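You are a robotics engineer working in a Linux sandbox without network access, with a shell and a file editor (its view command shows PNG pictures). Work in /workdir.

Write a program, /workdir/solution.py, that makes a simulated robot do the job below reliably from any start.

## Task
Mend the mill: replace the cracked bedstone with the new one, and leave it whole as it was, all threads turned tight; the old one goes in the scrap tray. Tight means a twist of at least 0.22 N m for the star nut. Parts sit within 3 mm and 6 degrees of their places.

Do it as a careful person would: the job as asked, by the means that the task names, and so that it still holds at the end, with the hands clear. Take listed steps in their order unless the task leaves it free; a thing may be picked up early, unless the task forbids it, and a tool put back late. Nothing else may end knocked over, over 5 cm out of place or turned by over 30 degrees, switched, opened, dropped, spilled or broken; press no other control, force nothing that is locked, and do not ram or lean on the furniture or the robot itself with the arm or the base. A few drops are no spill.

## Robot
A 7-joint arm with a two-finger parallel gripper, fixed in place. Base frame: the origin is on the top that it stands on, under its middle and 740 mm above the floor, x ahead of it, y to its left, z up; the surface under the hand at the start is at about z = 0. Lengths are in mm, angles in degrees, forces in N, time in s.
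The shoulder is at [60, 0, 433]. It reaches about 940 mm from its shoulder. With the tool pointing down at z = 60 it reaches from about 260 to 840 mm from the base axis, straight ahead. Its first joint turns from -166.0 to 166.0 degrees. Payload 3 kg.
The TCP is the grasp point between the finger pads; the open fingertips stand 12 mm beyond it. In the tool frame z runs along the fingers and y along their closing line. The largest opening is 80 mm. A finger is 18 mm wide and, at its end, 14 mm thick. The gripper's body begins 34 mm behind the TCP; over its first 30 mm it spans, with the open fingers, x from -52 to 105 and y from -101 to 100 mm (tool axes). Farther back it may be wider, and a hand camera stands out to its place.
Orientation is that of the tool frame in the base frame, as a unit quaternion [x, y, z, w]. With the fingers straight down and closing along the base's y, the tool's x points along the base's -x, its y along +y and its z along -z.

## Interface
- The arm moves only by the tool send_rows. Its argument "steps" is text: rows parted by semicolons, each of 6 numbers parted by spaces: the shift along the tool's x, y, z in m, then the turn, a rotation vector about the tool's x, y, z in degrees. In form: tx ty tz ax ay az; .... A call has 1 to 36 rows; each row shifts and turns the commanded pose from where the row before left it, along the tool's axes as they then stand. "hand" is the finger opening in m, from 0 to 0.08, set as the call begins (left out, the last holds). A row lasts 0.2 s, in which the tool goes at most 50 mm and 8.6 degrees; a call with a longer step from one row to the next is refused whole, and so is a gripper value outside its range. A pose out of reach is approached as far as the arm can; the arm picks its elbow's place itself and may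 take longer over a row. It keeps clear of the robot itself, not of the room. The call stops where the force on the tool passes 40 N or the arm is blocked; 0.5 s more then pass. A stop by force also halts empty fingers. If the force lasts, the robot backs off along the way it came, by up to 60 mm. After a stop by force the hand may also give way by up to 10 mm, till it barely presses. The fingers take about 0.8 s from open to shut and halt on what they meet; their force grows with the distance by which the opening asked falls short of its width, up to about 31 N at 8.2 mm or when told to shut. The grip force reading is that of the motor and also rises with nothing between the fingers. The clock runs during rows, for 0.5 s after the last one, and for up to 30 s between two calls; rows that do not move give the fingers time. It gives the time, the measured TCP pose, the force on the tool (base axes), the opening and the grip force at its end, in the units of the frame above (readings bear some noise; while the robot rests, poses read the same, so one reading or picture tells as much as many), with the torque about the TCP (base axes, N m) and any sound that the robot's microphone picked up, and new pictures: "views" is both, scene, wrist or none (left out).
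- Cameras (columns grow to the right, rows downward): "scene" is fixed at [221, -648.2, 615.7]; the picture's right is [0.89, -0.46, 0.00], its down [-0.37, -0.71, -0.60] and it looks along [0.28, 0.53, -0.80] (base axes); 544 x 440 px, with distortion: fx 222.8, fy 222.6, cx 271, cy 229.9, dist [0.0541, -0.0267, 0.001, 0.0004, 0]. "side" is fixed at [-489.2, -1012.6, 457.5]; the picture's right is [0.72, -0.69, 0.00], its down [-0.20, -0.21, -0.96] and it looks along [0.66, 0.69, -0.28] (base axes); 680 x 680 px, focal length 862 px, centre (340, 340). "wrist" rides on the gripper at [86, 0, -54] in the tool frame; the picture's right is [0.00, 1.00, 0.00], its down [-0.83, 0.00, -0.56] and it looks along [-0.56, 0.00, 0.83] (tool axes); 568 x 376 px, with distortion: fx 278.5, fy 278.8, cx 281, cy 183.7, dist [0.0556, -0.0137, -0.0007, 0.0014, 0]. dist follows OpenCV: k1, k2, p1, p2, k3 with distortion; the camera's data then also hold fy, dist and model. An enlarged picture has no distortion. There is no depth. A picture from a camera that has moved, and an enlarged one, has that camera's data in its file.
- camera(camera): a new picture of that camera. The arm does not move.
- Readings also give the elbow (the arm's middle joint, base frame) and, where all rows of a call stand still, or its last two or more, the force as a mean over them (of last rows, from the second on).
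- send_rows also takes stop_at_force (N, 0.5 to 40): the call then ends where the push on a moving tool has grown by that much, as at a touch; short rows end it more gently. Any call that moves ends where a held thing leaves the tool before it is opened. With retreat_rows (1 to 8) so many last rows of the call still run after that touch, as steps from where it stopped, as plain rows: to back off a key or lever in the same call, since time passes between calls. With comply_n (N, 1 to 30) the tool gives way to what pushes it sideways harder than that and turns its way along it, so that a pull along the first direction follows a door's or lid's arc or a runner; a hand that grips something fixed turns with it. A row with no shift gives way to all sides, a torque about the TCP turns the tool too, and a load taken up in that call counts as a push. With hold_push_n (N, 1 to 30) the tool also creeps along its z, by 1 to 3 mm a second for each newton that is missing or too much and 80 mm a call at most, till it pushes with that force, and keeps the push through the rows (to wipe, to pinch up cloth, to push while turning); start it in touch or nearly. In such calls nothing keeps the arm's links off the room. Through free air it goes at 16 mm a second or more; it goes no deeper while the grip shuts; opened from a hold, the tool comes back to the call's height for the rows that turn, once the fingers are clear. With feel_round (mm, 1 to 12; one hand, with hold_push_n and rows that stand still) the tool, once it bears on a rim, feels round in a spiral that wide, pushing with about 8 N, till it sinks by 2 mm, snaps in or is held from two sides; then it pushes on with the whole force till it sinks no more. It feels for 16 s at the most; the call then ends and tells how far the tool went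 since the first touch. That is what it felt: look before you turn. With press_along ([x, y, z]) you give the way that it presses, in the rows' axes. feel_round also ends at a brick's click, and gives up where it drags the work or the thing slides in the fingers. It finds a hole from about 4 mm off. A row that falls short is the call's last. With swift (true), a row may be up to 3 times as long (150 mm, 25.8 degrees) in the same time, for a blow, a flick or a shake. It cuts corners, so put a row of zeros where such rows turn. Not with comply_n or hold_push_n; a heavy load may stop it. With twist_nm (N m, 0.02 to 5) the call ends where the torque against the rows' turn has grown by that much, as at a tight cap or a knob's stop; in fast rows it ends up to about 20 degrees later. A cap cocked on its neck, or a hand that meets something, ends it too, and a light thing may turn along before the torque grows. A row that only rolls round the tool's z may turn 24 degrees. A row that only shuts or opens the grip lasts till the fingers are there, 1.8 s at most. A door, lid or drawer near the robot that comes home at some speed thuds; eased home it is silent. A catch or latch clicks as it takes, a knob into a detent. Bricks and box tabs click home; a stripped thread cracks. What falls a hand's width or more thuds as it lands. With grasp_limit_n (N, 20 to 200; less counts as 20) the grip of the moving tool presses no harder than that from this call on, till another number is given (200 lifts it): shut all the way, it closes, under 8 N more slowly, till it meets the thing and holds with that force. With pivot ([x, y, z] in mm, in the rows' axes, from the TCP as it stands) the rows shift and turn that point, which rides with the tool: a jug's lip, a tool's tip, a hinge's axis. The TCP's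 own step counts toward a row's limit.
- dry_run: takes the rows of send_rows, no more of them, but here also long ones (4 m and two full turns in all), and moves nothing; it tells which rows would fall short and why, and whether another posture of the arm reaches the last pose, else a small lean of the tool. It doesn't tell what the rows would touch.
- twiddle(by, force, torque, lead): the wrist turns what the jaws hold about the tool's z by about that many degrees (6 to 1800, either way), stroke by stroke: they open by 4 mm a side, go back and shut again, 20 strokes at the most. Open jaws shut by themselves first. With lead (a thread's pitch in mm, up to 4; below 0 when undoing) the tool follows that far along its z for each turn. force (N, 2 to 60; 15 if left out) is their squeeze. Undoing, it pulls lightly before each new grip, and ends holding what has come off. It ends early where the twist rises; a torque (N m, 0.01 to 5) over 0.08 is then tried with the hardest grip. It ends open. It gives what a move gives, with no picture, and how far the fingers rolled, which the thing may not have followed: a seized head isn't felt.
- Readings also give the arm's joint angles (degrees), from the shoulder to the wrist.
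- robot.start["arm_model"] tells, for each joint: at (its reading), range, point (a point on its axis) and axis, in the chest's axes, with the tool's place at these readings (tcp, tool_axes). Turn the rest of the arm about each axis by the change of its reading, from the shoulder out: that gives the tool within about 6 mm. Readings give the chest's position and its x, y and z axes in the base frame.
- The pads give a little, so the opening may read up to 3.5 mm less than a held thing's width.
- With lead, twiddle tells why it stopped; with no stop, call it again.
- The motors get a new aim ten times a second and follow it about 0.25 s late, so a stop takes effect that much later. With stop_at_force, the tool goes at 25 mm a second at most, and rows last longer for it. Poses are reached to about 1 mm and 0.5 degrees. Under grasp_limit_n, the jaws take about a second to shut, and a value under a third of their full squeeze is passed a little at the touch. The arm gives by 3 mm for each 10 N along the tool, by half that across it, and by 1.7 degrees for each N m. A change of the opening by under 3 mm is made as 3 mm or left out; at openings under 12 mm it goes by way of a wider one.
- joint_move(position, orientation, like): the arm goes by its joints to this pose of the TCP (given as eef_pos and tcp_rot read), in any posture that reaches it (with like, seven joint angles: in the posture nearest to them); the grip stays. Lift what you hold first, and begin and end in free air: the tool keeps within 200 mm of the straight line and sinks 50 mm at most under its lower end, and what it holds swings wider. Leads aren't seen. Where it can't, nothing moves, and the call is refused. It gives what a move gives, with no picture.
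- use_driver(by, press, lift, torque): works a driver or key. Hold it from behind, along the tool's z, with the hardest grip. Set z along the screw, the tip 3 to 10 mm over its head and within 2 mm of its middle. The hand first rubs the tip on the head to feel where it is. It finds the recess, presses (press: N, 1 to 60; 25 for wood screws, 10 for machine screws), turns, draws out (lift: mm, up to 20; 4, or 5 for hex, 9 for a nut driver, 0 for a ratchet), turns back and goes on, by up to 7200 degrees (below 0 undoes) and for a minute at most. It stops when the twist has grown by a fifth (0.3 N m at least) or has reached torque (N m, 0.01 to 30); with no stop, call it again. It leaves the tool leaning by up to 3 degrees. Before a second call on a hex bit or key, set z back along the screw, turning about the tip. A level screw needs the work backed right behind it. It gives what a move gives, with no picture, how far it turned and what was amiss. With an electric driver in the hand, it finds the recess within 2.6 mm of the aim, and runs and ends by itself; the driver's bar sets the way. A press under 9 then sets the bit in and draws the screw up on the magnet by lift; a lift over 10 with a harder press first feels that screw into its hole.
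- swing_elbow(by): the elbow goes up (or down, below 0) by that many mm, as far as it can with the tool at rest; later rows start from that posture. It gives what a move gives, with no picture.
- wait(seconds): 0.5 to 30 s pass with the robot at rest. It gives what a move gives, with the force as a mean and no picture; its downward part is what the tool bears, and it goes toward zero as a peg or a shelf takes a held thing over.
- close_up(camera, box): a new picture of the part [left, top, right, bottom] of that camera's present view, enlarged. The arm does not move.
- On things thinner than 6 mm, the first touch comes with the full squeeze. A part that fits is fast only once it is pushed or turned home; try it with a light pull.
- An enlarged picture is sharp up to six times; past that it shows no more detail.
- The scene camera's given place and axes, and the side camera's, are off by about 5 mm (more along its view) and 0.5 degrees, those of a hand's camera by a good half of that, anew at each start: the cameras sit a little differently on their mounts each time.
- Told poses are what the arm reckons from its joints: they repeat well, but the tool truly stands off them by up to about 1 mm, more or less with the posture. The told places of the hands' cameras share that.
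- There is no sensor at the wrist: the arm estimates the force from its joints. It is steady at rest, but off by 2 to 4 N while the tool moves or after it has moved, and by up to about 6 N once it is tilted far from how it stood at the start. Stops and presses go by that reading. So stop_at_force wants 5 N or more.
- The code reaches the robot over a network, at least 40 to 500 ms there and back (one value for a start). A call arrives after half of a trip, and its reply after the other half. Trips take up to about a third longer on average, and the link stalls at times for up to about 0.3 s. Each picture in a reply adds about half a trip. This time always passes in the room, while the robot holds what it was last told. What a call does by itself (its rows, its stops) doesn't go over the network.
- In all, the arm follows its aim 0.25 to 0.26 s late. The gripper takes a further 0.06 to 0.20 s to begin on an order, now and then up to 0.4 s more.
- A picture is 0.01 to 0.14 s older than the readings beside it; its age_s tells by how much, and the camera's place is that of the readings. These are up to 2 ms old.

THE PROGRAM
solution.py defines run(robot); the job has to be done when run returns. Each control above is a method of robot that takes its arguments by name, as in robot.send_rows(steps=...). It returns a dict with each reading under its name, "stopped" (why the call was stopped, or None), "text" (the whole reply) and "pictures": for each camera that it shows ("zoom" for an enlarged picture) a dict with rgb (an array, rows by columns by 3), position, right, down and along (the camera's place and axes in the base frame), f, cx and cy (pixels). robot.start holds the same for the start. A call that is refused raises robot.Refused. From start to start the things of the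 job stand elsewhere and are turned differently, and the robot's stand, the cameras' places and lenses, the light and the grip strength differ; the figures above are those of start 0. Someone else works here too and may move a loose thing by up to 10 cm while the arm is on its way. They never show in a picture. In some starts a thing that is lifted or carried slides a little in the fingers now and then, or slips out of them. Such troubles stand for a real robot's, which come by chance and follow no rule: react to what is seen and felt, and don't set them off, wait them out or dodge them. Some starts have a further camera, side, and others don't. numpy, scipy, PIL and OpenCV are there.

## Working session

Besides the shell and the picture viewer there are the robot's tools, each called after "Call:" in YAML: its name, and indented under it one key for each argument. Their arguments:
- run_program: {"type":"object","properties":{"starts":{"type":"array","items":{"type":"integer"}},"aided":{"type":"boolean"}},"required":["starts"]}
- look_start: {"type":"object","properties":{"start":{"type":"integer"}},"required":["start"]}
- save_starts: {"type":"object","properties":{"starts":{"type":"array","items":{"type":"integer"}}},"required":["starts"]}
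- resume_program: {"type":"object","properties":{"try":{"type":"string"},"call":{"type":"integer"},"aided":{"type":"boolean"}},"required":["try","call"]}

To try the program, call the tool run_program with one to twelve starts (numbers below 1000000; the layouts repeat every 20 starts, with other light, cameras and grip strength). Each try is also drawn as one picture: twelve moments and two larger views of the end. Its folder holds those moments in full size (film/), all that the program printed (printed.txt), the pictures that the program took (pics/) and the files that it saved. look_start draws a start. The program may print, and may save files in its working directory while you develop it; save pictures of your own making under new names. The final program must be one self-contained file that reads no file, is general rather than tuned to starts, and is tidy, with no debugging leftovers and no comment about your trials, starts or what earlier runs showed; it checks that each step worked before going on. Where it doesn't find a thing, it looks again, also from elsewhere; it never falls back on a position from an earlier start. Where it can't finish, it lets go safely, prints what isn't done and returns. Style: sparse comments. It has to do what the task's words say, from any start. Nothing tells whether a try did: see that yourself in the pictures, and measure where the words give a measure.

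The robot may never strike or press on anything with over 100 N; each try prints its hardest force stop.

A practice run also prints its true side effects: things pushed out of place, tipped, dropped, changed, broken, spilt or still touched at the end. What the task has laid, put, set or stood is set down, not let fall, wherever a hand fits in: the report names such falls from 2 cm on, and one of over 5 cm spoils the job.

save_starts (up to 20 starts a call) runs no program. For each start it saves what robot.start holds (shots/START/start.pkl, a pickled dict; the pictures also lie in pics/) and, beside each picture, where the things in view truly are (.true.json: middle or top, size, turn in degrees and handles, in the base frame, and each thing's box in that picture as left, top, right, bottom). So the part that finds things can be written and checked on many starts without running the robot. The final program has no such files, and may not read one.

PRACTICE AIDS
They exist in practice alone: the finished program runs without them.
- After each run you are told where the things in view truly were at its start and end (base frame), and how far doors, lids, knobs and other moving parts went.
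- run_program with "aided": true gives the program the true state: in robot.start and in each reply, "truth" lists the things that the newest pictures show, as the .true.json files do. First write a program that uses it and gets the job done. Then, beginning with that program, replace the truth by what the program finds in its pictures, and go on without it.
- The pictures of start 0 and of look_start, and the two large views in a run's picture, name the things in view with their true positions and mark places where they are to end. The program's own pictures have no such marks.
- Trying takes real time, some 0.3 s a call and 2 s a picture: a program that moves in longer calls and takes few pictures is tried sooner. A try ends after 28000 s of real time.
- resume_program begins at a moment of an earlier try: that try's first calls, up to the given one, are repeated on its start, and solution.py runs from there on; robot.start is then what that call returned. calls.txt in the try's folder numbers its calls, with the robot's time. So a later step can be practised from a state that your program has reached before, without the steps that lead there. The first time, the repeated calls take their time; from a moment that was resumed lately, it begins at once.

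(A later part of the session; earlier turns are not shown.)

```bash
cd /workdir; ls; ls runs | tail -12; tail -30 runs/030_start139/trace.txt
```

```text
__pycache__
my
pics
runs
shots
solution.py
src
start0
022_start139
023_start133
023_start134
023_start136
023_start139
024_start139
025_start139
026_start139
027_start139
028_start139
029_start139
030_start139
    375s stop_at_force [588.2,112.3,30.0,-29.9,50.0] e [-0.3,-0.2,-0.5] F [0.1,-1.9,0.0] Tz -0.14 gap 55.2 sw 13 
    377s step [588.2,112.3,78.0,-29.9,50.0] e [-0.9,-0.3,-0.9] F [-2.4,-1.0,1.0] Tz -0.17 gap 55.2 sw 13 
  < lift_off None 
< pick None 
> stand_up
  > reachable .
  < reachable [441.0,-121.2,20.0,90.1,-35.0] 
  383s step [441.0,-121.2,225.0,90.1,-35.0] e [-0.4,-0.2,0.1] F [0.5,1.4,2.3] Tz -0.15 gap 55.2 sw 5 
  385s move [441.0,-121.2,90.0,90.1,-35.0] e [0.1,-0.8,0.0] F [-0.8,2.4,1.1] Tz -0.2 gap 55.2 sw 13 
  388s stop_at_force [441.0,-140.9,40.3,90.1,-35.0] e [0.5,-0.7,0.3] F [1.0,1.8,3.0] Tz 0.13 gap 55.2 sw 16 
  390s step,stop_at_force [441.0,-140.9,33.6,90.1,-35.0] e [0.3,-0.7,0.0] F [0.1,1.3,4.7] Tz 0.23 gap 55.2 sw 16 stopped in row 7: the force on the tool changed by as much a
  392s pause,hand [441.0,-140.9,33.6,90.1,-35.0] e [0.3,-0.7,-0.1] F [0.6,1.5,4.4] Tz 0.21 gap 65.1 sw 16 
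  395s move [441.7,-123.3,29.4,89.9,45.0] e [0.0,0.0,0.0] F [0.9,1.0,-1.5] Tz 0.04 gap 65.1 sw 69 stopped in row 12: the arm was blocked (forearm on something
<! stand_up Trouble('something is in the way of the arm')
Traceback (most recent call last):
  File "solution.py", line 1378, in run
    elif part is not COLLAR: flip(job, part)
                             ~~~~^^^^^^^^^^^
  File "solution.py", line 1366, in flip
    job.stand_up()
    ~~~~~~~~~~~~^^
  File "solution.py", line 1283, in g
    try: r = f(self, *a, **k)
             ~^^^^^^^^^^^^^^^
  File "solution.py", line 1021, in stand_up
    self.go(raised((arm.aim + regrip) / 2, 3), regrip)
    ~~~~~~~^^^^^^^^^^^^^^^^^^^^^^^^^^^^^^^^^^^^^^^^^^^
  File "solution.py", line 681, in go
    raise Trouble('something is in the way of the arm')
<run_path>.Trouble: something is in the way of the arm
```

```bash
cd /workdir; wc -l src/*; cat src/a_arm.py src/b_shapes.py
```

```text
  237 src/a_arm.py
   99 src/b_shapes.py
  168 src/c_view.py
  760 src/d_job.py
  380 src/m1.py
   95 src/z_log.py
 1739 total
"""Replaces the mill's cracked bedstone, guided by the wrist camera and by touch."""
from contextlib import suppress
from dataclasses import dataclass, replace
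from itertools import islice

import cv2
import numpy as np
from scipy.optimize import least_squares
from scipy.spatial.transform import Rotation

SHOULDER = np.array([60.0, 0.0, 433.0])
FIRST_AXIS = SHOULDER[:2]
UP = np.array([0.0, 0.0, 1.0])
STILL = [0.0] * 6


class Trouble(Exception):
    pass


class Slipped(Trouble):
    pass


class OutOfReach(Trouble):
    pass


def spin(degrees):
    return Rotation.from_euler('z', degrees, degrees=True)


def tipped(yaw, tilt):
    return spin(yaw) * Rotation.from_euler('y', tilt, degrees=True)


def heading(degrees):
    return np.array([np.cos(np.radians(degrees)), np.sin(np.radians(degrees))])


def bearing(vector):
    return float(np.degrees(np.arctan2(vector[1], vector[0])))


def wrap(angle, period=360.0):
    return (angle + period / 2) % period - period / 2


def unit(vector):
    return vector / np.linalg.norm(vector)


def lattice(*axes):
    return np.stack(np.meshgrid(*axes, indexing='ij'), -1).reshape(-1, len(axes)).astype(float)


def span(half, step):
    return step * np.arange(-round(half / step), round(half / step) + 1)


# A hand pose is [x, y, z, yaw, lean]. At yaw 0 the wrist camera is on the -x side;
# a positive lean tips the hand's body toward the yaw and lifts the camera.
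def attitude(yaw, lean):
    return tipped(yaw, lean) * Rotation.from_quat([0, 1, 0, 0])


def azimuth(place):
    return bearing(place[:2] - FIRST_AXIS)


def radius(place):
    return np.linalg.norm(place[:2] - FIRST_AXIS)


def easy_yaw(place, yaw, period=360.0):
    """The equivalent yaw nearest to the middle of the wrist's range at that place."""
    middle = azimuth(place) + 45
    return middle + wrap(yaw - middle, period)


def raised(pose, by):
    return np.array([*pose[:2], pose[2] + by, *pose[3:]], float)


def at_height(pose, z):
    return raised(pose, z - pose[2])


def within_reach(pose):
    return np.array([*(FIRST_AXIS + np.clip(radius(pose), 300, 690) * heading(azimuth(pose))), *pose[2:]])


def forearm(pose, swing=0.0):
    """Roughly, with the elbow up: the hand's root, the forearm's direction and the arm's left."""
    root = pose[:3] - 207 * attitude(*pose[3:]).apply(UP)
    line = root - SHOULDER
    length, left = np.linalg.norm(line), np.array([*heading(bearing(line) + 90), 0])
    dip = np.arccos(min((length ** 2 + 440 ** 2 - 327 ** 2) / (2 * length * 440), 1))
    turn = Rotation.from_rotvec(np.radians(swing) * unit(line)) * Rotation.from_rotvec(dip * left)
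    return root, turn.apply(unit(line)), left


def awkward(pose):
    """Whether the wrist comes near to bending backward, which throws the elbow out."""
    _, along, left = forearm(pose)
    return bool(np.cross(along, attitude(*pose[3:]).apply(UP)) @ left < 0.15)


def rows_between(a, b, step, turn, roll):
    d = b - a
    only_rolls = np.linalg.norm(d[:3]) < abs(d[3]) / 220 and max(abs(a[4]), abs(b[4])) < 0.01
    count = int(np.ceil(max(np.linalg.norm(d[:3]) / step, np.hypot(d[3], d[4]) / (roll if only_rolls else turn)) - 1e-4))
    poses = np.linspace(a, b, count + 1)
    rows = []
    for p, q in zip(poses, poses[1:]):
        back = attitude(*p[3:]).inv()
        rows.append([*back.apply(q[:3] - p[:3]) / 1000, *(back * attitude(*q[3:])).as_rotvec(degrees=True)])
    return rows


def as_text(rows):
    return '; '.join(' '.join(f'{value:.7f}' for value in row) for row in rows)


class Arm:
    """Moves by absolute poses. `aim` follows the commanded pose, from which the robot's rows start."""

    def __init__(self, robot):
        self.robot = robot
        self.reply = robot.start
        self.resync()

    @property
    def position(self):
        return np.array(self.reply['eef_pos'], float)

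    @property
    def rotation(self):
        return Rotation.from_quat(self.reply['tcp_rot'])

    @property
    def gap(self):
        return self.reply['finger_gap']

    def resync(self):
        axes = self.rotation.as_matrix()
        by_joints = azimuth(self.position) - self.reply['joint angles'][6]
        yaw = by_joints + wrap(bearing(axes[:, 1]) - 90 - by_joints)
        self.aim = np.array([*self.position, yaw, np.degrees(np.arcsin(axes[2, 0]))])
        straighten = (self.rotation.inv() * attitude(*self.aim[3:])).as_rotvec(degrees=True)
        count = int(np.linalg.norm(straighten) / 8) + 1
        self.owed = [[0, 0, 0, *straighten / count]] * count

    def path(self, poses, *limits):
        stops = [self.aim, *(np.asarray(pose, float) for pose in poses)]
        return self.owed + [row for a, b in zip(stops, stops[1:]) for row in rows_between(a, b, *limits)]

    def reaches(self, *poses):
        try:
            return 'fall short' not in self.robot.dry_run(steps=as_text(self.path(poses, 400, 45, 45) + [STILL]))['text']
        except self.robot.Refused:
            return False

    def move(self, *poses, step=40.0, roll=23.9, pause=0, **options):
        """Goes through the poses. False if a touch or a slip stopped the arm."""
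        rows = self.path(poses, step, min(roll, 8.0), roll) + [STILL] * pause or [STILL]
        for first in range(0, len(rows), 36):
            self.reply = self.robot.send_rows(steps=as_text(rows[first:first + 36]), **options)
            if self.reply['stopped']:
                break
        began, goal = self.aim, np.array(poses[-1] if poses else self.aim, float)
        way = goal - began
        if not self.reply['stopped']:
            self.aim, self.owed = goal, []
        elif 'on the row' in self.reply['stopped'] and len(poses) == 1 and np.abs(way[:3]).max() > 3 * np.abs(way[3:]).max():
            self.aim, self.owed = began + way * ((self.position - began[:3]) @ way[:3]) / (way[:3] @ way[:3]), []
        else:
            self.resync()
        return not self.reply['stopped']

    def is_at(self, pose, within):
        askew = (self.rotation.inv() * attitude(*pose[3:])).magnitude()
        return np.linalg.norm(self.position - pose[:3]) < within and np.degrees(askew) < 0.7 * within

    def go(self, *poses, within=3.0, **options):
        """Goes through free air and makes sure of arriving. False if the arm was stopped."""
        goal = np.asarray(poses[-1], float)
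        for attempt in range(3):
            if not self.move(*poses, **options):
                return False
            if self.is_at(goal, within if attempt == 0 else 3.0):
                return True
            self.resync()
            self.lift_elbow()
            poses = [goal]
        raise OutOfReach('the arm does not reach where it has to go')

    def lower(self, pose, beyond=0.0, force=8.0):
        """Feels its way down to a pose, slowly at the end. Gives the height left over."""
        if self.aim[2] > pose[2] + 8:
            for _ in range(2):
                if self.move(raised(pose, 6), stop_at_force=force):
                    break
            else:
                return self.position[2] - pose[2]
        self.move(raised(pose, -beyond), step=1.5, stop_at_force=force)
        return self.position[2] - pose[2]

    def press(self, *poses, **options):
        down = self.rotation.inv().apply(-UP).tolist()
        self.move(*poses, roll=2.0, pause=3, hold_push_n=10, press_along=down, **options)
        self.resync()

    def jaws(self, opening):
        self.move(pause=3, hand=min(opening, 80) / 1000)

    def lift_elbow(self):
        root, _, left = forearm(self.aim)
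        out = np.cross(unit(root - SHOULDER), self.reply['elbow'] - SHOULDER)
        if abs(unit(out) @ left) < np.cos(np.radians(22)):
            with suppress(self.robot.Refused):
                self.reply = self.robot.swing_elbow(by=400)

    def unwind(self):
        """Rises clear of everything and goes by the joints into the usual posture."""
        self.move(at_height(self.aim, max(self.aim[2], 380)), step=20)
        angle = azimuth(self.position)
        if self.position[2] > 290:
            with suppress(self.robot.Refused):
                self.reply = self.robot.joint_move(position=[*(FIRST_AXIS + 420 * heading(angle)).tolist(), 420],
                                                   orientation=attitude(angle, 0).as_quat().tolist(), like=[angle, 0, 0, 130, 0, 50, 0])
        self.resync()

    def twiddle(self, **options):
        self.reply = self.robot.twiddle(**options)
        self.resync()
        return self.reply['stopped'] or ''


ANGLES = np.linspace(-np.pi, np.pi, 361)


def boxy(half_x, half_y):
    return ((np.cos(ANGLES) / half_x) ** 40 + (np.sin(ANGLES) / half_y) ** 40) ** (-1 / 40)


def lobed(core, reach, lobe):
    off = np.radians(wrap(np.degrees(ANGLES), 60))
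    across = lobe ** 2 - (reach * np.sin(off)) ** 2
    return np.maximum(core, np.where(across > 0, reach * np.cos(off) + np.sqrt(np.abs(across)), 0))


def resample(line, spacing, groove=False):
    """Evenly spaced points on a polyline, the direction at each, and whether it is a dark line or an edge."""
    line = np.asarray(line, float)
    run = np.r_[0, np.cumsum(np.linalg.norm(np.diff(line, axis=0), axis=1))]
    count = max(int(run[-1] / spacing), 1)
    at = (np.arange(count) + 0.5) * run[-1] / count
    a, b = (np.stack([np.interp(at + s, run, c) for c in line.T], 1) for s in (-0.1, 0.1))
    return (a + b) / 2, (b - a) / np.linalg.norm(b - a, axis=1, keepdims=True), np.full(count, groove)


def loop(radius, z, x=0.0):
    return np.stack([x + radius * np.cos(ANGLES), radius * np.sin(ANGLES), np.full_like(ANGLES, z)], 1)


class Solid:
    """An outline (radius by angle) swept along z and scaled by a profile of (scale, z)."""

    def __init__(self, profile, outline=1.0, x=0.0, rims=None):
        self.scales, self.heights = np.array(profile, float).T
        self.outline = outline * np.ones_like(ANGLES)
        self.x = x
        self.loops = [loop(s * self.outline, z, x) for s, z in profile]
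        self.rims = self.loops if rims is None else [self.loops[k] for k in rims]

    def flanks(self, eye):
        lines = []
        for low, high in zip(self.loops, self.loops[1:]):
            facing = (np.cross(np.diff(low, axis=0), (high - low)[1:]) * (eye - low[1:])).sum(1) > 0
            if high[0, 2] - low[0, 2] > 3:
                lines += [(low[k], high[k]) for k in np.flatnonzero(facing != np.roll(facing, 1))]
        return lines

    def contains(self, points):
        x, y, z = points[..., 0] - self.x, points[..., 1], points[..., 2]
        limit = np.interp(z, self.heights, self.scales) * np.interp(np.arctan2(y, x), ANGLES, self.outline)
        return (np.hypot(x, y) < limit - 0.4) & (z > self.heights[0] + 0.3) & (z < self.heights[-1] - 0.3)


class Shape:
    """Solids and lines marked on them; the origin lies `origin` above their z = 0."""

    def __init__(self, solids, marks=(), origin=0.0, spacing=1.5, blockers=(), grooves=()):
        self.solids, self.blockers = solids, [*solids, *blockers]
        self.origin, self.spacing = origin * UP, spacing
        self.hull = np.concatenate([line for s in solids for line in s.loops]) - self.origin
        self.size = np.ptp(self.hull[:, :2], axis=0).max()
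        self.fixed = [resample(line, spacing) for line in [rim for s in solids for rim in s.rims] + list(marks)]
        self.fine = [resample(line, spacing, True) for line in grooves]

    def edges(self, eye, focal):
        eye = eye + self.origin
        lines = self.fixed + [resample(line, self.spacing) for s in self.solids for line in s.flanks(eye)]
        lines += self.fine if np.linalg.norm(eye) < 0.93 * focal else []
        points, tangents, grooves = (np.concatenate(column) for column in zip(*lines))
        rays = (eye - points) / np.linalg.norm(eye - points, axis=1, keepdims=True)
        probes = points[:, None] + rays[:, None] * np.geomspace(1.5, 150, 30)[:, None]
        seen = ~np.any([s.contains(probes).any(1) for s in self.blockers], 0)
        return points[seen] - self.origin, tangents[seen], grooves[seen]


def bedstone_marks():
    corners = [(6.3, 6.3), (-6.3, 6.3), (-6.3, -6.3), (6.3, -6.3)]
    sides = [((*a, z), (*b, z)) for a, b in zip(corners, np.roll(corners, 1, 0)) for z in (0, 18)]
    grooves = [((*(11 * heading(a - 5.5)), 18), (*(27 * heading(a - 27.4)), 18)) for a in np.arange(16) * 22.5]
    return sides, grooves


HOPPER_PROFILE = [(40, 0), (40, 43.5), (27, 55.5), (27, 83.7)]
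SQUARE_HOLE, GROOVES = bedstone_marks()
SHAPES = dict(
    nut=Shape([Solid([(1, 5.7), (1, 18.3), (0.92, 19.6)], lobed(16.2, 14.5, 5.1)), Solid([(10, 0), (10, 5.7)], rims=[0])],
              [loop(5.2, 19.6), loop(5.2, 0)] * 3, 15, 1.0),
    collar=Shape([Solid([(15, 0), (15, 7.6)])], [loop(6.2, 7.6)], 14.5, 1.0),
    crank=Shape([Solid([(11.9, 5.8), (11.9, 61.5)]), Solid([(1, 53.5), (1, 60)], boxy(38, 5.5), 47, rims=[1]),
                 Solid([(6, 59), (11, 74), (11, 86), (7, 93.5)], x=74, rims=[])], [loop(5.3, 61.5)], 63),
    hopper=Shape([Solid(HOPPER_PROFILE)], [loop(21.9, 83.7)], 86, 2.5),
    runner=Shape([Solid([(28.2, 0), (28.2, 17.3)])], [[(x, -27, 17.3), (x, 27, 17.3)] for x in (-5.5, 5.5)] + [loop(5.3, 11.5), loop(5.3, 0)] * 3, 20),
    stone=Shape([Solid([(28.2, 0), (28.2, 17.3)])], SQUARE_HOLE * 3, 20, grooves=GROOVES),
    old=Shape([Solid([(28, 0), (28, 18)])], SQUARE_HOLE, 20),
    tray=Shape([Solid([(0.98, 1), (1, 25.5)], boxy(60, 60))], [], 0, 4),
    mill=Shape([Solid([(1, 1), (1, 48)], boxy(59.5, 59.5)), Solid([(r, z + 50) for r, z in HOPPER_PROFILE])],
               [loop(21.9, 133.7)], 0, 3,
               [Solid([(11.5, 90), (11.5, 146), (19, 147), (19, 174)]), Solid([(1, 132), (1, 146)], boxy(38, 7), 47),
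                Solid([(12, 143), (12, 179)], x=74)]))
```

```bash
cd /workdir; cat src/c_view.py
```

```text
CAMERA_ON_TOOL = [86.2, 0.0, -54.1]


# A part's pose is [x, y, z, yaw, tilt, twist]: turns about z, the new y and its own axis.
def turned(pose):
    return tipped(pose[3], pose[4]) * spin(pose[5])


def placed(pose, points):
    return turned(pose).apply(points) + pose[:3]


class View:
    """A picture of the wrist camera. `mount` holds the camera's shift and turn from its told place."""

    def __init__(self, picture, arm_position, arm_rotation, gap, mount):
        self.told = arm_position + arm_rotation.apply(CAMERA_ON_TOOL)
        self.told_axes = np.array([picture[k] for k in ('right', 'down', 'along')], float)
        self.focal = np.array([picture['f'], picture.get('fy', picture['f'])])
        self.middle = np.array([picture['cx'], picture['cy']])
        self.distortion = picture.get('dist', [0.0] * 5)
        self.mount = mount
        rgb = np.asarray(picture['rgb'], np.float32)
        self.clear = np.zeros(rgb.shape[:2], np.float32)
        self.clear[3:-3, 3:-3] = 1
        for side in (-1, 1):
            for block in (((0, 13), (15, 13), (0, -9), (15, -9)), ((7, -9), (16, -9), (19, -25), (32, -25))):
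                corners = [(x, side * (gap / 2 + out), z) for x in (-10, 10) for out, z in block]
                pixels = self.project(arm_rotation.apply(corners) + arm_position)
                cv2.fillConvexPoly(self.clear, cv2.convexHull(pixels.astype(np.int32)), 0)
        self.smooth = cv2.GaussianBlur(rgb, (0, 0), 0.7)
        self.log = np.log(cv2.GaussianBlur(rgb, (0, 0), 1.2) + 8)
        dx, dy = (cv2.Sobel(self.log, -1, *order, scale=1 / 8) for order in ((1, 0), (0, 1)))
        tensor = np.stack([dx * dx - dy * dy, 2 * dx * dy, dx * dx + dy * dy], -1).sum(2)
        floor = max(6 * float(np.median(tensor[..., 2])), 4e-4)
        tensor = cv2.GaussianBlur(tensor, (0, 0), 0.8)
        self.grain = tensor[..., :2] / (tensor[..., 2:] + floor) * self.clear[..., None]
        warmth = self.log[..., 0] - self.log[..., 2]
        self.foreign = np.clip((warmth - np.percentile(warmth[self.clear > 0], 20) - 0.1) / 0.15, 0, 1).astype(np.float32)

    def camera(self, mount=None):
        mount = self.mount if mount is None else mount
        return self.told + mount[:3] @ self.told_axes, Rotation.from_rotvec(mount[3:], degrees=True).as_matrix() @ self.told_axes

    def scale(self, place):
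        return self.focal[0] / np.linalg.norm(self.told - place[:3])

    def project(self, points, mount=None):
        eye, axes = self.camera(mount)
        local = (points - eye) @ axes.T
        x, y = np.moveaxis(np.clip(local[..., :2] / np.maximum(local[..., 2:], 1), -1.4, 1.4), -1, 0)
        k1, k2, p1, p2, k3 = self.distortion
        r = x * x + y * y
        radial = 1 + r * (k1 + r * (k2 + r * k3))
        bent = [x * radial + 2 * p1 * x * y + p2 * (r + 2 * x * x), y * radial + p1 * (r + 2 * y * y) + 2 * p2 * x * y]
        return np.stack(bent, -1) * self.focal + self.middle

    def sample(self, image, pixels):
        flat = pixels.reshape(-1, 2).astype(np.float32)
        padded = np.resize(flat, (len(flat) // 1024 + 1, 1024, 2))
        values = cv2.remap(image, padded, None, cv2.INTER_LINEAR)
        return values.reshape(-1, *image.shape[2:])[:len(flat)].reshape(*pixels.shape[:-1], *image.shape[2:])

    def outline(self, shape, pose, mount=None):
        """The shape's edges that face the camera: local points, their pixels and unit normals."""
        points, tangents, grooves = shape.edges(turned(pose).inv().apply(self.camera(mount)[0] - pose[:3]), self.focal[0])
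        pixels = self.project(placed(pose, points), mount)
        along = self.project(placed(pose, points + 0.2 * tangents), mount) - pixels
        along /= np.linalg.norm(along, axis=1, keepdims=True) + 1e-9
        return points, pixels, along[:, ::-1] * [1, -1], grooves

    def support(self, shape, pose, shifts=np.zeros((1, 3))):
        """How well the picture's edges follow the shape's, for each shift of the pose (1 at best)."""
        points, _, normals, _ = self.outline(shape, pose)
        pixels = self.project(placed(pose, points) + shifts[:, None])
        double = np.stack([normals[:, 0] ** 2 - normals[:, 1] ** 2, 2 * normals[:, 0] * normals[:, 1]], 1)
        shown = np.maximum(self.sample(self.clear, pixels).sum(1), 0.55 * len(points))
        return (self.sample(self.grain, pixels) * double).sum((1, 2)) / shown

    def contrast(self, shape, pose, shifts):
        """A coarse match, for each shift: how much of the shape's outline has the table outside it and not inside."""
        points, pixels, normals, _ = self.outline(shape, pose)
        normals *= np.sign(((pixels - pixels.mean(0)) * normals).sum(1, keepdims=True))
        some = slice(None, None, len(points) // 80 + 1)
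        pixels = self.project(placed(pose, points[some]) + shifts[:, None])
        inner, outer = (self.sample(self.foreign, pixels + side * normals[some]) for side in (-4, 4))
        return (inner * (1.3 - outer) * self.sample(self.clear, pixels)).mean(1)

    def nearest_edges(self, pixels, normals, grooves, reach):
        steps = np.arange(-reach - 1, reach + 1.01, 0.5)
        line = pixels[:, None] + steps[:, None] * normals[:, None]
        colours = self.sample(self.smooth, line)
        change = np.linalg.norm(colours[:, 2:] - colours[:, :-2], axis=2)
        grey = colours[:, 1:-1].sum(2)
        change = np.where(grooves[:, None], grey.max(1, keepdims=True) - grey, change)
        inner, offsets = change[:, 1:-1], steps[2:-2]
        peaks = (inner >= change[:, :-2]) & (inner > change[:, 2:])
        best = np.argmax(peaks * np.sqrt(inner) * np.exp(-(offsets / reach) ** 2), 1)
        rows = np.arange(len(pixels))
        before, peak, after = (change[rows, best + k] for k in range(3))
        offset = offsets[best] + np.clip(0.25 * (after - before) / (2 * peak - before - after + 1e-6), -0.25, 0.25)
        hits = pixels + offset[:, None] * normals
        double = np.stack([normals[:, 0] ** 2 - normals[:, 1] ** 2, 2 * normals[:, 0] * normals[:, 1]], 1)
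        return hits, peaks[rows, best] * np.clip((self.sample(self.grain, hits) * double).sum(1), 0, 1)


def refine(views, shape, pose, spread, mount_spread=np.zeros(6), reaches=(4, 3, 2)):
    """Least-squares fit of a pose, and of the camera's mount if it is given a spread."""
    first, spread = np.r_[pose, views[0].mount], np.r_[spread, mount_spread]
    free = np.flatnonzero(spread)

    def unpack(q):
        values = first.copy()
        values[free] += q * spread[free]
        return values[:6], values[6:]

    def misfit(q):
        pose, mount = unpack(q)
        gaps = np.concatenate([((view.project(placed(pose, points), mount) - hits) * normals).sum(1)
                               for view, points, normals, hits, _ in matches])
        weights = np.concatenate([match[4] for match in matches])
        return np.r_[weights * np.sign(gaps) * np.sqrt(np.log1p((gaps / 0.6) ** 2)), q]

    q = np.zeros(len(free))
    for reach in reaches:
        matches = []
        for view in views:
            points, pixels, normals, grooves = view.outline(shape, *unpack(q))
            matches.append((view, points, normals, *view.nearest_edges(pixels, normals, grooves, reach)))
        q = least_squares(misfit, q, max_nfev=15).x
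    return unpack(q)


def fit(view, shape, pose, shifts, turns, spread, toll=0.0):
    """Tries all shifts (at a toll for each mm) and turns of a pose and refines the best. Gives the pose and its support."""
    trials = []
    for turn in turns:
        trial = pose + np.r_[0, 0, 0, turn]
        scores = view.support(shape, trial, shifts) - toll * np.linalg.norm(shifts, axis=1)
        trials.append((scores.max(), trial + np.r_[shifts[scores.argmax()], 0, 0, 0]))
    pose = refine([view], shape, max(trials, key=lambda t: t[0])[1], spread)[0]
    return pose, view.support(shape, pose)[0]


def search(view, shape, pose, reach, symmetry, taken=()):
    """The best fit of a shape that rests on the table within reach of a pose, away from the taken discs."""
    step = max(4.6 / view.scale(pose), 3)
    shifts = lattice(span(reach, step), span(reach, step), [0])
    places = pose[:3] + shifts
    likely = view.sample(view.clear, view.project(places * [1, 1, 0.5])) > 0
    for x, y, radius, _ in taken:
        likely &= np.hypot(places[:, 0] - x, places[:, 1] - y) > radius
    shifts = shifts[likely]
    if not len(shifts):
        return pose, 0.0
    yaws = np.arange(0, symmetry or 1, 10.0)
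    scores = np.array([view.contrast(shape, pose + [0, 0, 0, yaw, 0, 0], shifts) for yaw in yaws])
    fits = []
    for _ in range(5):
        turn, best = np.unravel_index(scores.argmax(), scores.shape)
        scores[:, np.linalg.norm(shifts - shifts[best], axis=1) < shape.size / 2] = -1
        near = span(1.4 * step, step / 3)
        turns = lattice(span(min(symmetry / 2, 45), 4) if symmetry else [0], [0], [0])
        fits.append(fit(view, shape, pose + [*shifts[best], yaws[turn], 0, 0], lattice(near, near, [0]), turns,
                        [3, 3, 0, 3 * bool(symmetry), 0, 0]))
    return max(fits, key=lambda found: found[1])
```

```bash
cd /workdir; sed -n 1,400p src/d_job.py
```

```text
@dataclass(frozen=True, eq=False)
class Thing:
    """`seat` and `rest` are the heights of its grip point, the origin of its shape, on the mill and on the table."""
    name: str
    shape: Shape
    symmetry: float   # the least turn that looks the same; 0 if it is round
    discs: tuple      # what it takes up on the table: (offset along its yaw, radius, height)
    seat: float = 0.0
    rest: float = 0.0
    width: float = 0.0
    lean: float = 0.0
    rest_tilt: float = 0.0
    tumbled: tuple = ()      # how else it may lie after a fall: (height, tilt, twist)
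    side_grip: float = 0.0   # how far along its axis it is taken when it lies on its side

    @property
    def depth(self):
        return self.shape.origin[2]

    @property
    def opening(self):
        return min(self.width + 24, 80)


NUT = Thing('star nut', SHAPES['nut'], 60, ((0, 20, 20),), 178.5, 15, 35.7, tumbled=((4.6, 180, 0), (17.7, 90, 30)), side_grip=4)
COLLAR = Thing('collar', SHAPES['collar'], 0, ((0, 15, 8),), 161.5, 14.5, 29.3)
CRANK = Thing('crank', SHAPES['crank'], 360, ((-25, 18, 30), (0, 20, 65), (35, 16, 50), (75, 18, 40)), 148, 54.3, 22.4,
              rest_tilt=35, tumbled=((11.7, 90, 90), (11.7, 90, -90)), side_grip=-27)
HOPPER = Thing('hopper', SHAPES['hopper'], 0, ((0, 40, 84),), 136, 86, 53.6, tumbled=((40, 90, 0),))
# The spindle is too long for an upright hand to reach the stones.
RUNNER = Thing('runner stone', SHAPES['runner'], 180, ((0, 28, 18),), 92.5, 20, 55.5, lean=45, tumbled=((-2.7, 180, 0), (28, 90, 0)))
NEW_STONE = replace(RUNNER, name='new bedstone', shape=SHAPES['stone'], symmetry=90, seat=74.5)
OLD_STONE = replace(NEW_STONE, name='cracked bedstone', shape=SHAPES['old'], tumbled=((28, 90, 0),))
TRAY = Thing('scrap tray', SHAPES['tray'], 90, ((0, 82, 27),))
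STACK = (NUT, COLLAR, CRANK, HOPPER, RUNNER)

ROBOT = [(0, 0, 230, 110), (*FIRST_AXIS, 110, 280)]
SPINDLE_TOP = 168.0
NUT_HOME = 169.5
PITCH = 1.5
STROKE = 240
SNUG = 0.33
TIGHT = 0.45
TRAY_FLOOR = 4.0
HOVER = 225.0
OVERVIEW = 420.0
SURE = 0.5
LEAN_UP, LEAN_DOWN = 50.0, -35.0   # as far as the hand can lean close to the table
TAPS = [(0, 0), *((1.3, a) for a in (0, 180, 60, 240, 120, 300)), (0, 0), *((2.5, a) for a in range(0, 360, 36))]


@dataclass
class Hold:
    part: Thing
    offset: np.ndarray   # the part's origin in the tool frame
    lean: float          # the hand's lean with the part upright
    twist: float         # the part's yaw less the hand's
    tumbled: bool = False

    def hand(self, origin, yaw, tilt=0.0):
        lean = self.lean + tilt
        return np.array([*(origin[:3] - attitude(yaw, lean).apply(self.offset)), yaw, lean])

    def pose(self, arm):
        return np.array([*(arm.position + arm.rotation.apply(self.offset)), arm.aim[3], arm.aim[4] - self.lean, self.twist])


def hand_points(opening):
    points = [(x, s * (opening / 2 + out), z) for x in (-9, 9) for s in (-1, 1) for out, z in ((0, 12), (14, 12), (28, -20))]
    points += [(s * x, y, z) for s in (-1, 1) for x, z in ((20, -34), (26, -70), (30, -100)) for y in np.linspace(-101, 101, 9)]
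    points += [(x, y, z) for y in (-16, 16) for x, z in ((-52, -42), (-52, -80), (75, -61), (97, -47), (110, -67))]
    points += [(*(r * heading(a)), z) for r, z in ((50, -110), (60, -140)) for a in range(0, 360, 30)]
    return np.array(points, float)


def wrist_centres(pose):
    """The centres of balls that fill the wrist and the end of the forearm, for some swings of the elbow."""
    tool, centres = attitude(*pose[3:]).apply(UP), []
    for swing in (-22, 0, 22):
        root, along, left = forearm(pose, swing)
        hinge = unit(np.cross(along, tool) + 0.2 * left)
        wrist = root + 88 * unit(np.cross(hinge, tool))
        centres += [root, root - 45 * tool, wrist, wrist + 42 * hinge, wrist + 84 * hinge, wrist + 70 * hinge - 90 * along]
    return np.array(centres)


def room(pose, opening, discs):
    """The least distance of the hand and the wrist from upright discs (x, y, radius, height)."""
    discs = discs[np.argsort(np.linalg.norm(discs[:, :2] - pose[:2], axis=1) - discs[:, 2])[:400]]

    def distance(points):
        beside = np.linalg.norm(points[:, None, :2] - discs[:, :2], axis=2) - discs[:, 2]
        above = points[:, 2:] - discs[:, 3]
        return np.where((beside > 0) & (above > 0), np.hypot(beside, above), np.maximum(beside, above)).min()

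    return min(distance(attitude(*pose[3:]).apply(hand_points(opening)) + pose[:3]), distance(wrist_centres(pose)) - 53)


def on_side(place):
    return 45 < place[4] < 135


def footprint(thing, place):
    if on_side(place):
        points = turned(place).apply(thing.shape.hull)
        return [(*place[:2], np.linalg.norm(points[:, :2], axis=1).max(), place[2] + points[:, 2].max())]
    return [(*(place[:2] + along * heading(place[3])), r, h) for along, r, h in thing.discs]


class Job:
    def __init__(self, robot):
        self.robot = robot
        self.arm = Arm(robot)
        self.mount = np.zeros(6)
        self.mill = None
        self.clutter = []
        self.places = {}
        self.hold = None
        self.first_sight = None
        self.nut_home = None
        self.chosen = None
        self.shunned = []

    # The room. The mill's frame has x along the crank and y toward the leaflet behind the mill.
    def at(self, x, y, z):
        return placed(self.mill, [x, y, z])

    def mounted(self, place):
        return np.linalg.norm(place[:2] - self.mill[:2]) < 6

    def obstacles(self, but=(), mill=True):
        discs = ROBOT + self.clutter
        if mill:
            own = [(0, 0, 20, 172), (0, 0, 42, 136)] + [(x, y, 45, 50) for x in (-30, 30) for y in (-30, 30)]
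            own += [(45, 0, 16, 147), (74, 0, 14, 179)] if self.mounted(self.places[CRANK]) else []
            discs += [(*self.at(x, y, 0)[:2], r, h) for x, y, r, h in own]
        for thing, place in self.places.items():
            if thing not in but and not self.mounted(place):
                discs += footprint(thing, place)
        return np.array(discs, float)

    def map_clutter(self, overviews):
        """Takes all else that is not seen to be bare table for an obstacle, the taller the farther it reaches.
        What lies before the table's front edge gets a height below zero."""
        xs, ys = np.arange(-400, 521, 20), np.arange(-460, 401, 20)
        points = placed(self.mill, lattice(xs, ys, [0]))
        free = np.any([view.sample(view.clear * (1 - view.foreign), view.project(points)) > 0.5 for view in overviews], 0)
        for x, y, r, _ in self.obstacles()[len(ROBOT):]:
            free |= np.hypot(points[:, 0] - x, points[:, 1] - y) < r + 25
        free = free.reshape(len(xs), -1)
        drop = (np.cumsum(free, 1) == 0) & (ys < ys[free.any(0)].min() + 40)
        depth = 20 * cv2.distanceTransform(np.uint8(~free & ~drop), cv2.DIST_L2, 5)
        heights = np.where(drop, -50, np.minimum(2.5 * depth + 20, 280))
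        self.clutter = [(x, y, 14, height) for (x, y, _), height in zip(points[~free.ravel()], heights[~free])]

    # Moving.
    def route(self, pose):
        arm = self.arm
        z = max(HOVER, SPINDLE_TOP + 27 + self.hold.part.depth) if self.hold else HOVER
        first, last = (within_reach(at_height(p, max(z, p[2]))) for p in (arm.aim, np.asarray(pose, float)))
        middle = (first + last) / 2
        middle[:2] = FIRST_AXIS + (radius(first) + radius(last)) / 2 * heading((azimuth(first) + azimuth(last)) / 2)
        return [at_height(arm.aim, max(arm.aim[2], z - 100)), first, middle, last]

    def travel(self, pose, **options):
        self.go(*self.route(pose), step=25 if self.hold else 40, **options)
        self.arm.lift_elbow()
        if np.abs(self.arm.aim - pose).max() > 0.01:
            self.go(pose, **options)

    def go(self, *poses, **options):
        arrived = self.arm.go(*poses, **options)
        self.check_grip()
        if not arrived:
            raise Trouble('something is in the way of the arm')

    def check_grip(self):
        if self.hold and self.arm.gap < self.hold.part.width - 6:
            raise Slipped(f'the {self.hold.part.name} slips out of the fingers')

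    def reachable(self, poses):
        self.chosen = None
        for pose in poses:
            failed = any(np.abs(pose - other).max() < 25 for other in self.shunned)
            if not failed and self.arm.reaches(*self.route(pose), raised(pose, 90), pose):
                self.chosen = pose.copy()
                return pose
        raise OutOfReach('no safe pose is within reach')

    # Seeing.
    def look(self):
        arm = self.arm
        arm.move(views='wrist')
        self.check_grip()
        return View(arm.reply['pictures']['wrist'], arm.position, arm.rotation, arm.gap, self.mount)

    def look_closely(self, view, place, size):
        """An enlarged view of what the last view shows round a place."""
        arm, frame = self.arm, np.array(view.clear.shape[::-1])
        half = frame / 2 * min(view.scale(place) * max(size, 70) / 170, 0.9)
        middle = np.clip(view.project(place[:3] * [1, 1, 0.5]), half, frame - half)
        reply = self.robot.close_up(camera='wrist', box=[int(edge) for edge in (*(middle - half), *(middle + half))])
        return View(reply['pictures']['zoom'], arm.position, arm.rotation, arm.gap, self.mount)

    def look_down_on(self, place, height, turn=0.0):
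        """A view from above a place; None if that is out of reach."""
        pose = within_reach(np.array([*place[:2], height, easy_yaw(place, azimuth(place) + turn), 20]))
        if not self.arm.reaches(*self.route(pose), pose):
            self.arm.unwind()
            if not self.arm.reaches(*self.route(pose), pose):
                return None
        self.travel(pose)
        return self.look()

    def sweep(self):
        yield self.look()
        start = azimuth(self.arm.position)
        self.go(at_height(self.arm.aim, max(self.arm.aim[2], OVERVIEW)), hand=0.08)
        for lean in (10, -10):
            for angle in sorted(range(-90, 91, 30), key=lambda angle: abs(angle - start)):
                pose = np.array([*(FIRST_AXIS + 305 * heading(angle)), OVERVIEW + 30, angle, lean])
                if self.arm.reaches(*self.route(pose)):
                    self.travel(pose)
                    yield self.look()

    def find_mill(self):
        shape = SHAPES['mill']
        for view in self.sweep():
            ahead = np.array([*(view.told[:2] + 230 * heading(self.arm.aim[3])), 0, 0, 0, 0])
            pose, support = search(view, shape, ahead, 450, 90)
            if support < SURE:
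                continue
            self.go(at_height(self.arm.aim, max(self.arm.aim[2], OVERVIEW)), hand=0.08)
            view = self.look_down_on(pose, OVERVIEW)
            if view is None:
                continue
            self.mill, support = fit(view, shape, pose, lattice(span(12, 2), span(12, 2), [0]), [[0, 0, 0]], [3, 3, 0, 2, 0, 0])
            crank, _ = fit(view, CRANK.shape, raised(self.mill, CRANK.seat), lattice(span(4, 1), span(4, 1), [0]),
                           lattice(range(0, 360, 90), [0], [0]), [1, 1, 0, 2, 0, 0])
            if support > SURE:
                self.mill[3] = wrap(self.mill[3] + 90 * round((crank[3] - self.mill[3]) / 90))
                return view
        raise Trouble('the mill is nowhere to be seen')

    def survey(self):
        overviews = [self.find_mill()]
        for x, y in ((200, -60), (150, -220), (-50, -220)):
            view = self.look_down_on(self.at(x, y, 0), OVERVIEW)
            overviews += [view] if view else []
        views = overviews[:1] * 2 + overviews[-1:]
        for turn in (-90, 0, 90):
            self.travel([*self.at(0, 0, 250), easy_yaw(self.mill, self.mill[3] + 30, 90) + turn, 0])
            views.append(self.look())
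        self.mill, self.mount[:] = refine(views, SHAPES['mill'], self.mill, [4, 4, 0, 2, 0, 0], [2, 2, 2, 0.25, 0.25, 0.25], (7, 5, 3, 2, 2))
        if min(view.support(SHAPES['mill'], self.mill)[0] for view in views[-3:]) < SURE:
            raise Trouble('the views of the mill do not agree')
        for part in (*STACK, OLD_STONE):
            self.places[part] = raised(self.mill, NUT_HOME if part is NUT else part.seat)
        for thing in (TRAY, NEW_STONE):
            self.places[thing] = np.array([*self.at(130, -60, thing.rest), 0, 0, 0])
            place, support = max((self.search(thing, view, self.places[thing], 360) for view in overviews), key=lambda found: found[1])
            if support > SURE:
                self.places[thing] = place
            else:
                self.find(thing)
        self.map_clutter(overviews)
        return True

    def search(self, thing, view, near, reach, tumbled=()):
        """The best fit on the table. A thing counts as upright unless another way to lie fits clearly better."""
        taken = self.obstacles(but=(thing, TRAY) if thing is OLD_STONE else (thing,))
        fits = []
        for height, tilt, twist in ((thing.rest, thing.rest_tilt, 0), *tumbled):
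            guess = np.array([*near[:2], height, near[3], tilt, twist])
            symmetry = 360 if on_side(guess) else thing.symmetry
            found, support = search(view, thing.shape, guess, reach, symmetry, taken)
            found[3] = near[3] + wrap(found[3] - near[3], symmetry or 360)
            fits.append((found, support))
        return max(fits, key=lambda found: found[1] - 0.07 * (found[0][4] > 45))

    def find(self, thing):
        """Looks for a thing on the table, first where it was and then all round the mill."""
        near = [(self.places[thing], 260, turn, 140) for turn in (0, 90)]
        far = [(self.at(x, y, 0), 340, 45, 400) for x, y in ((150, -150), (-100, -150), (250, 30), (-100, 30), (0, -330), (300, -250))]
        for place, height, turn, reach in near + far:
            view = self.look_down_on(place, height, turn)
            if view:
                found, support = self.search(thing, view, self.places[thing], reach, thing.tumbled)
                if support > 0.38 and thing.tumbled:
                    size = thing.shape.size
                    found, support = self.search(thing, self.look_closely(view, found, size), found, size / 2, thing.tumbled)
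                if support > SURE:
                    self.places[thing] = found
                    return
        raise Trouble(f'the {thing.name} is nowhere to be seen')

    def confirm(self, thing, view):
        """Whether a thing is about where it was; if so, its place is brought up to date."""
        place = self.places[thing]
        turns = bool(thing.symmetry) or on_side(place)
        found, support = fit(view, thing.shape, place, lattice(span(9, 1.5), span(9, 1.5), [0]), lattice(span(16 * turns, 4), [0], [0]),
                             [3, 3, 0, 3 * turns, 0, 0])
        if support > SURE:
            self.places[thing] = found
        return support > SURE

    def see_on_spindle(self, part):
        """The part's pose on the spindle, seen from above; None if it is not there."""
        lowest = NUT_HOME if part is NUT else part.seat
        heights = np.arange(-3, SPINDLE_TOP + part.depth - lowest, 1.5)
        yaws = span(part.symmetry / 2, 3)
        guess = np.array([*self.at(0, 0, lowest), self.places[part][3], 0, 0])
        for turn in (0, -40):
            yaw = easy_yaw(self.mill, self.mill[3] - (90 if part.lean else 0) + turn)
            self.travel([*self.at(0, 0, HOVER), yaw, 0])
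            found, support = fit(self.look(), part.shape, guess, lattice([0], [0], heights), lattice(yaws, [0], [0]),
                                 [0.3, 0.3, 3, 3 * bool(part.symmetry), 0, 0])
            if support > 0.42 and found[2] > lowest - 7:
                return np.array([*self.mill[:2], *found[2:]])
        return None

    def locate(self, part):
        if self.mounted(self.places[part]):
            found = self.see_on_spindle(part)
            if found is not None:
                seated = abs(found[2] - part.seat) < (4 if part is NUT else 5)
                self.places[part] = at_height(found, part.seat) if seated else found
                return
        self.find(part)

    def see_in_hand(self, slide):
        """How the held part lies in the fingers, as [x, z, lean, twist]; None if the picture does not tell."""
        arm, hold = self.arm, self.hold
        part, view = hold.part, self.look()
        shifts = arm.rotation.apply(lattice(span(min(slide, 9), 1.5), [0], np.arange(-min(slide, 6), slide + 1, 1.5)))
        turns = lattice([0], [0] if part.lean else span(12, 4), span(12, 4) if part.symmetry > 60 else [0])
        pose, support = fit(view, part.shape, hold.pose(arm), shifts, turns, [2, 2, 2, 0, 3, 3 * bool(part.symmetry)], 0.01)
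        x, _, z = arm.rotation.inv().apply(pose[:3] - arm.position)
        return np.array([x, z, arm.aim[4] - pose[4], pose[5]]) if support > 0.45 else None

    def update_hold(self):
        """Takes over any slide since the grasp; comparing two sights cancels the camera's errors."""
        sight = self.see_in_hand(15)
        if sight is not None:
            hold, seen = self.first_sight
            x, z, lean, twist = sight - seen
            slid = np.hypot(x, z) > 1.5 or abs(lean) > (4 if hold.part.lean else 1.5)
            self.hold = replace(hold, offset=hold.offset + np.array([x, 0, z]) * slid, lean=hold.lean + lean * slid,
                                twist=sight[3] if hold.part.symmetry > 60 else hold.twist)

    # Handling.
    def usual_grip(self, part):
        """The hand's pose at the part's seat: a leaning hand comes from the front, as nearly as the wrist likes."""
        poses = [np.array([*self.at(0, 0, part.seat), self.mill[3] + turn, part.lean]) for turn in range(-90 if part.lean else 0, 1, 15)]
        return min(poses, key=awkward)

    def all_grips(self, part):
        """The hand poses round a part, first those of the lean that suits best. That of a tumbled part lets it be tipped up."""
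        place = self.places[part]
        yaws = place[3] + np.arange(0, 360, part.symmetry) if part in (NUT, CRANK) else self.mill[3] + np.arange(0, 360, 15)
        if on_side(place):
            x, y, z = placed(place, part.side_grip * UP)
            ways = (0, LEAN_UP - 5 * (part is CRANK)), (180, LEAN_DOWN), (0, 0)
            grips = [(x, y, max(z, 20), place[3] + turn, lean) for turn, lean in ways]
        elif place[4] == 180:
            grips = [(*(place[:2] + 4 * bool(lean) * heading(yaw)), 18, yaw, lean) for lean in (LEAN_UP, 0) for yaw in yaws]
        else:
            leans = [part.lean] if self.mounted(place) or part in (HOPPER, CRANK) else [part.lean, 0 if part.lean else 12]
            grips = [(*place[:3], yaw, lean + place[4]) for lean in leans for yaw in yaws]
        return [np.array([x, y, z, easy_yaw(place, yaw), lean]) for x, y, z, yaw, lean in grips]

    def grips(self, part):
        """The grips that leave room, the best first."""
        place, poses, options = self.places[part], self.all_grips(part), []
        discs = self.obstacles(but=(part,), mill=not self.mounted(place))
        usual = self.usual_grip(part)[3]
        for pose in poses:
            on_mill = wrap(pose[3] + self.mill[3] - place[3] - usual, part.symmetry if 0 < part.symmetry < 180 else 360)
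            space = room(pose, part.opening, discs)
            cost = abs(on_mill) / 15 + abs(wrap(pose[3] - usual)) / 45 - min(space, 12)
            if space > -6:
                options.append((-min(space, 3), awkward(pose), pose[4] != poses[0][4], cost, pose))
        return [option[4] for option in sorted(options, key=lambda option: option[:4])]

    def approach(self, part):
        """Brings the open fingers round a part. False if it is not where it was."""
        arm = self.arm
        pose = self.reachable(self.grips(part))
        if self.mounted(self.places[part]):
            self.travel(at_height(pose, HOVER), hand=part.opening / 1000)
            self.go(raised(pose, 30), within=1.5)
        else:
            self.travel(raised(pose, 90), hand=part.opening / 1000, within=1.5)
            if not arm.move(raised(pose, 35), stop_at_force=8) or not self.confirm(part, self.look()):
                return False
            turn, pose = min(((wrap(grip[3] - pose[3]), grip) for grip in self.all_grips(part) if grip[4] == pose[4]), key=lambda g: abs(g[0]))
            pose[3] = arm.aim[3] + turn
            self.go(raised(pose, 30))
```

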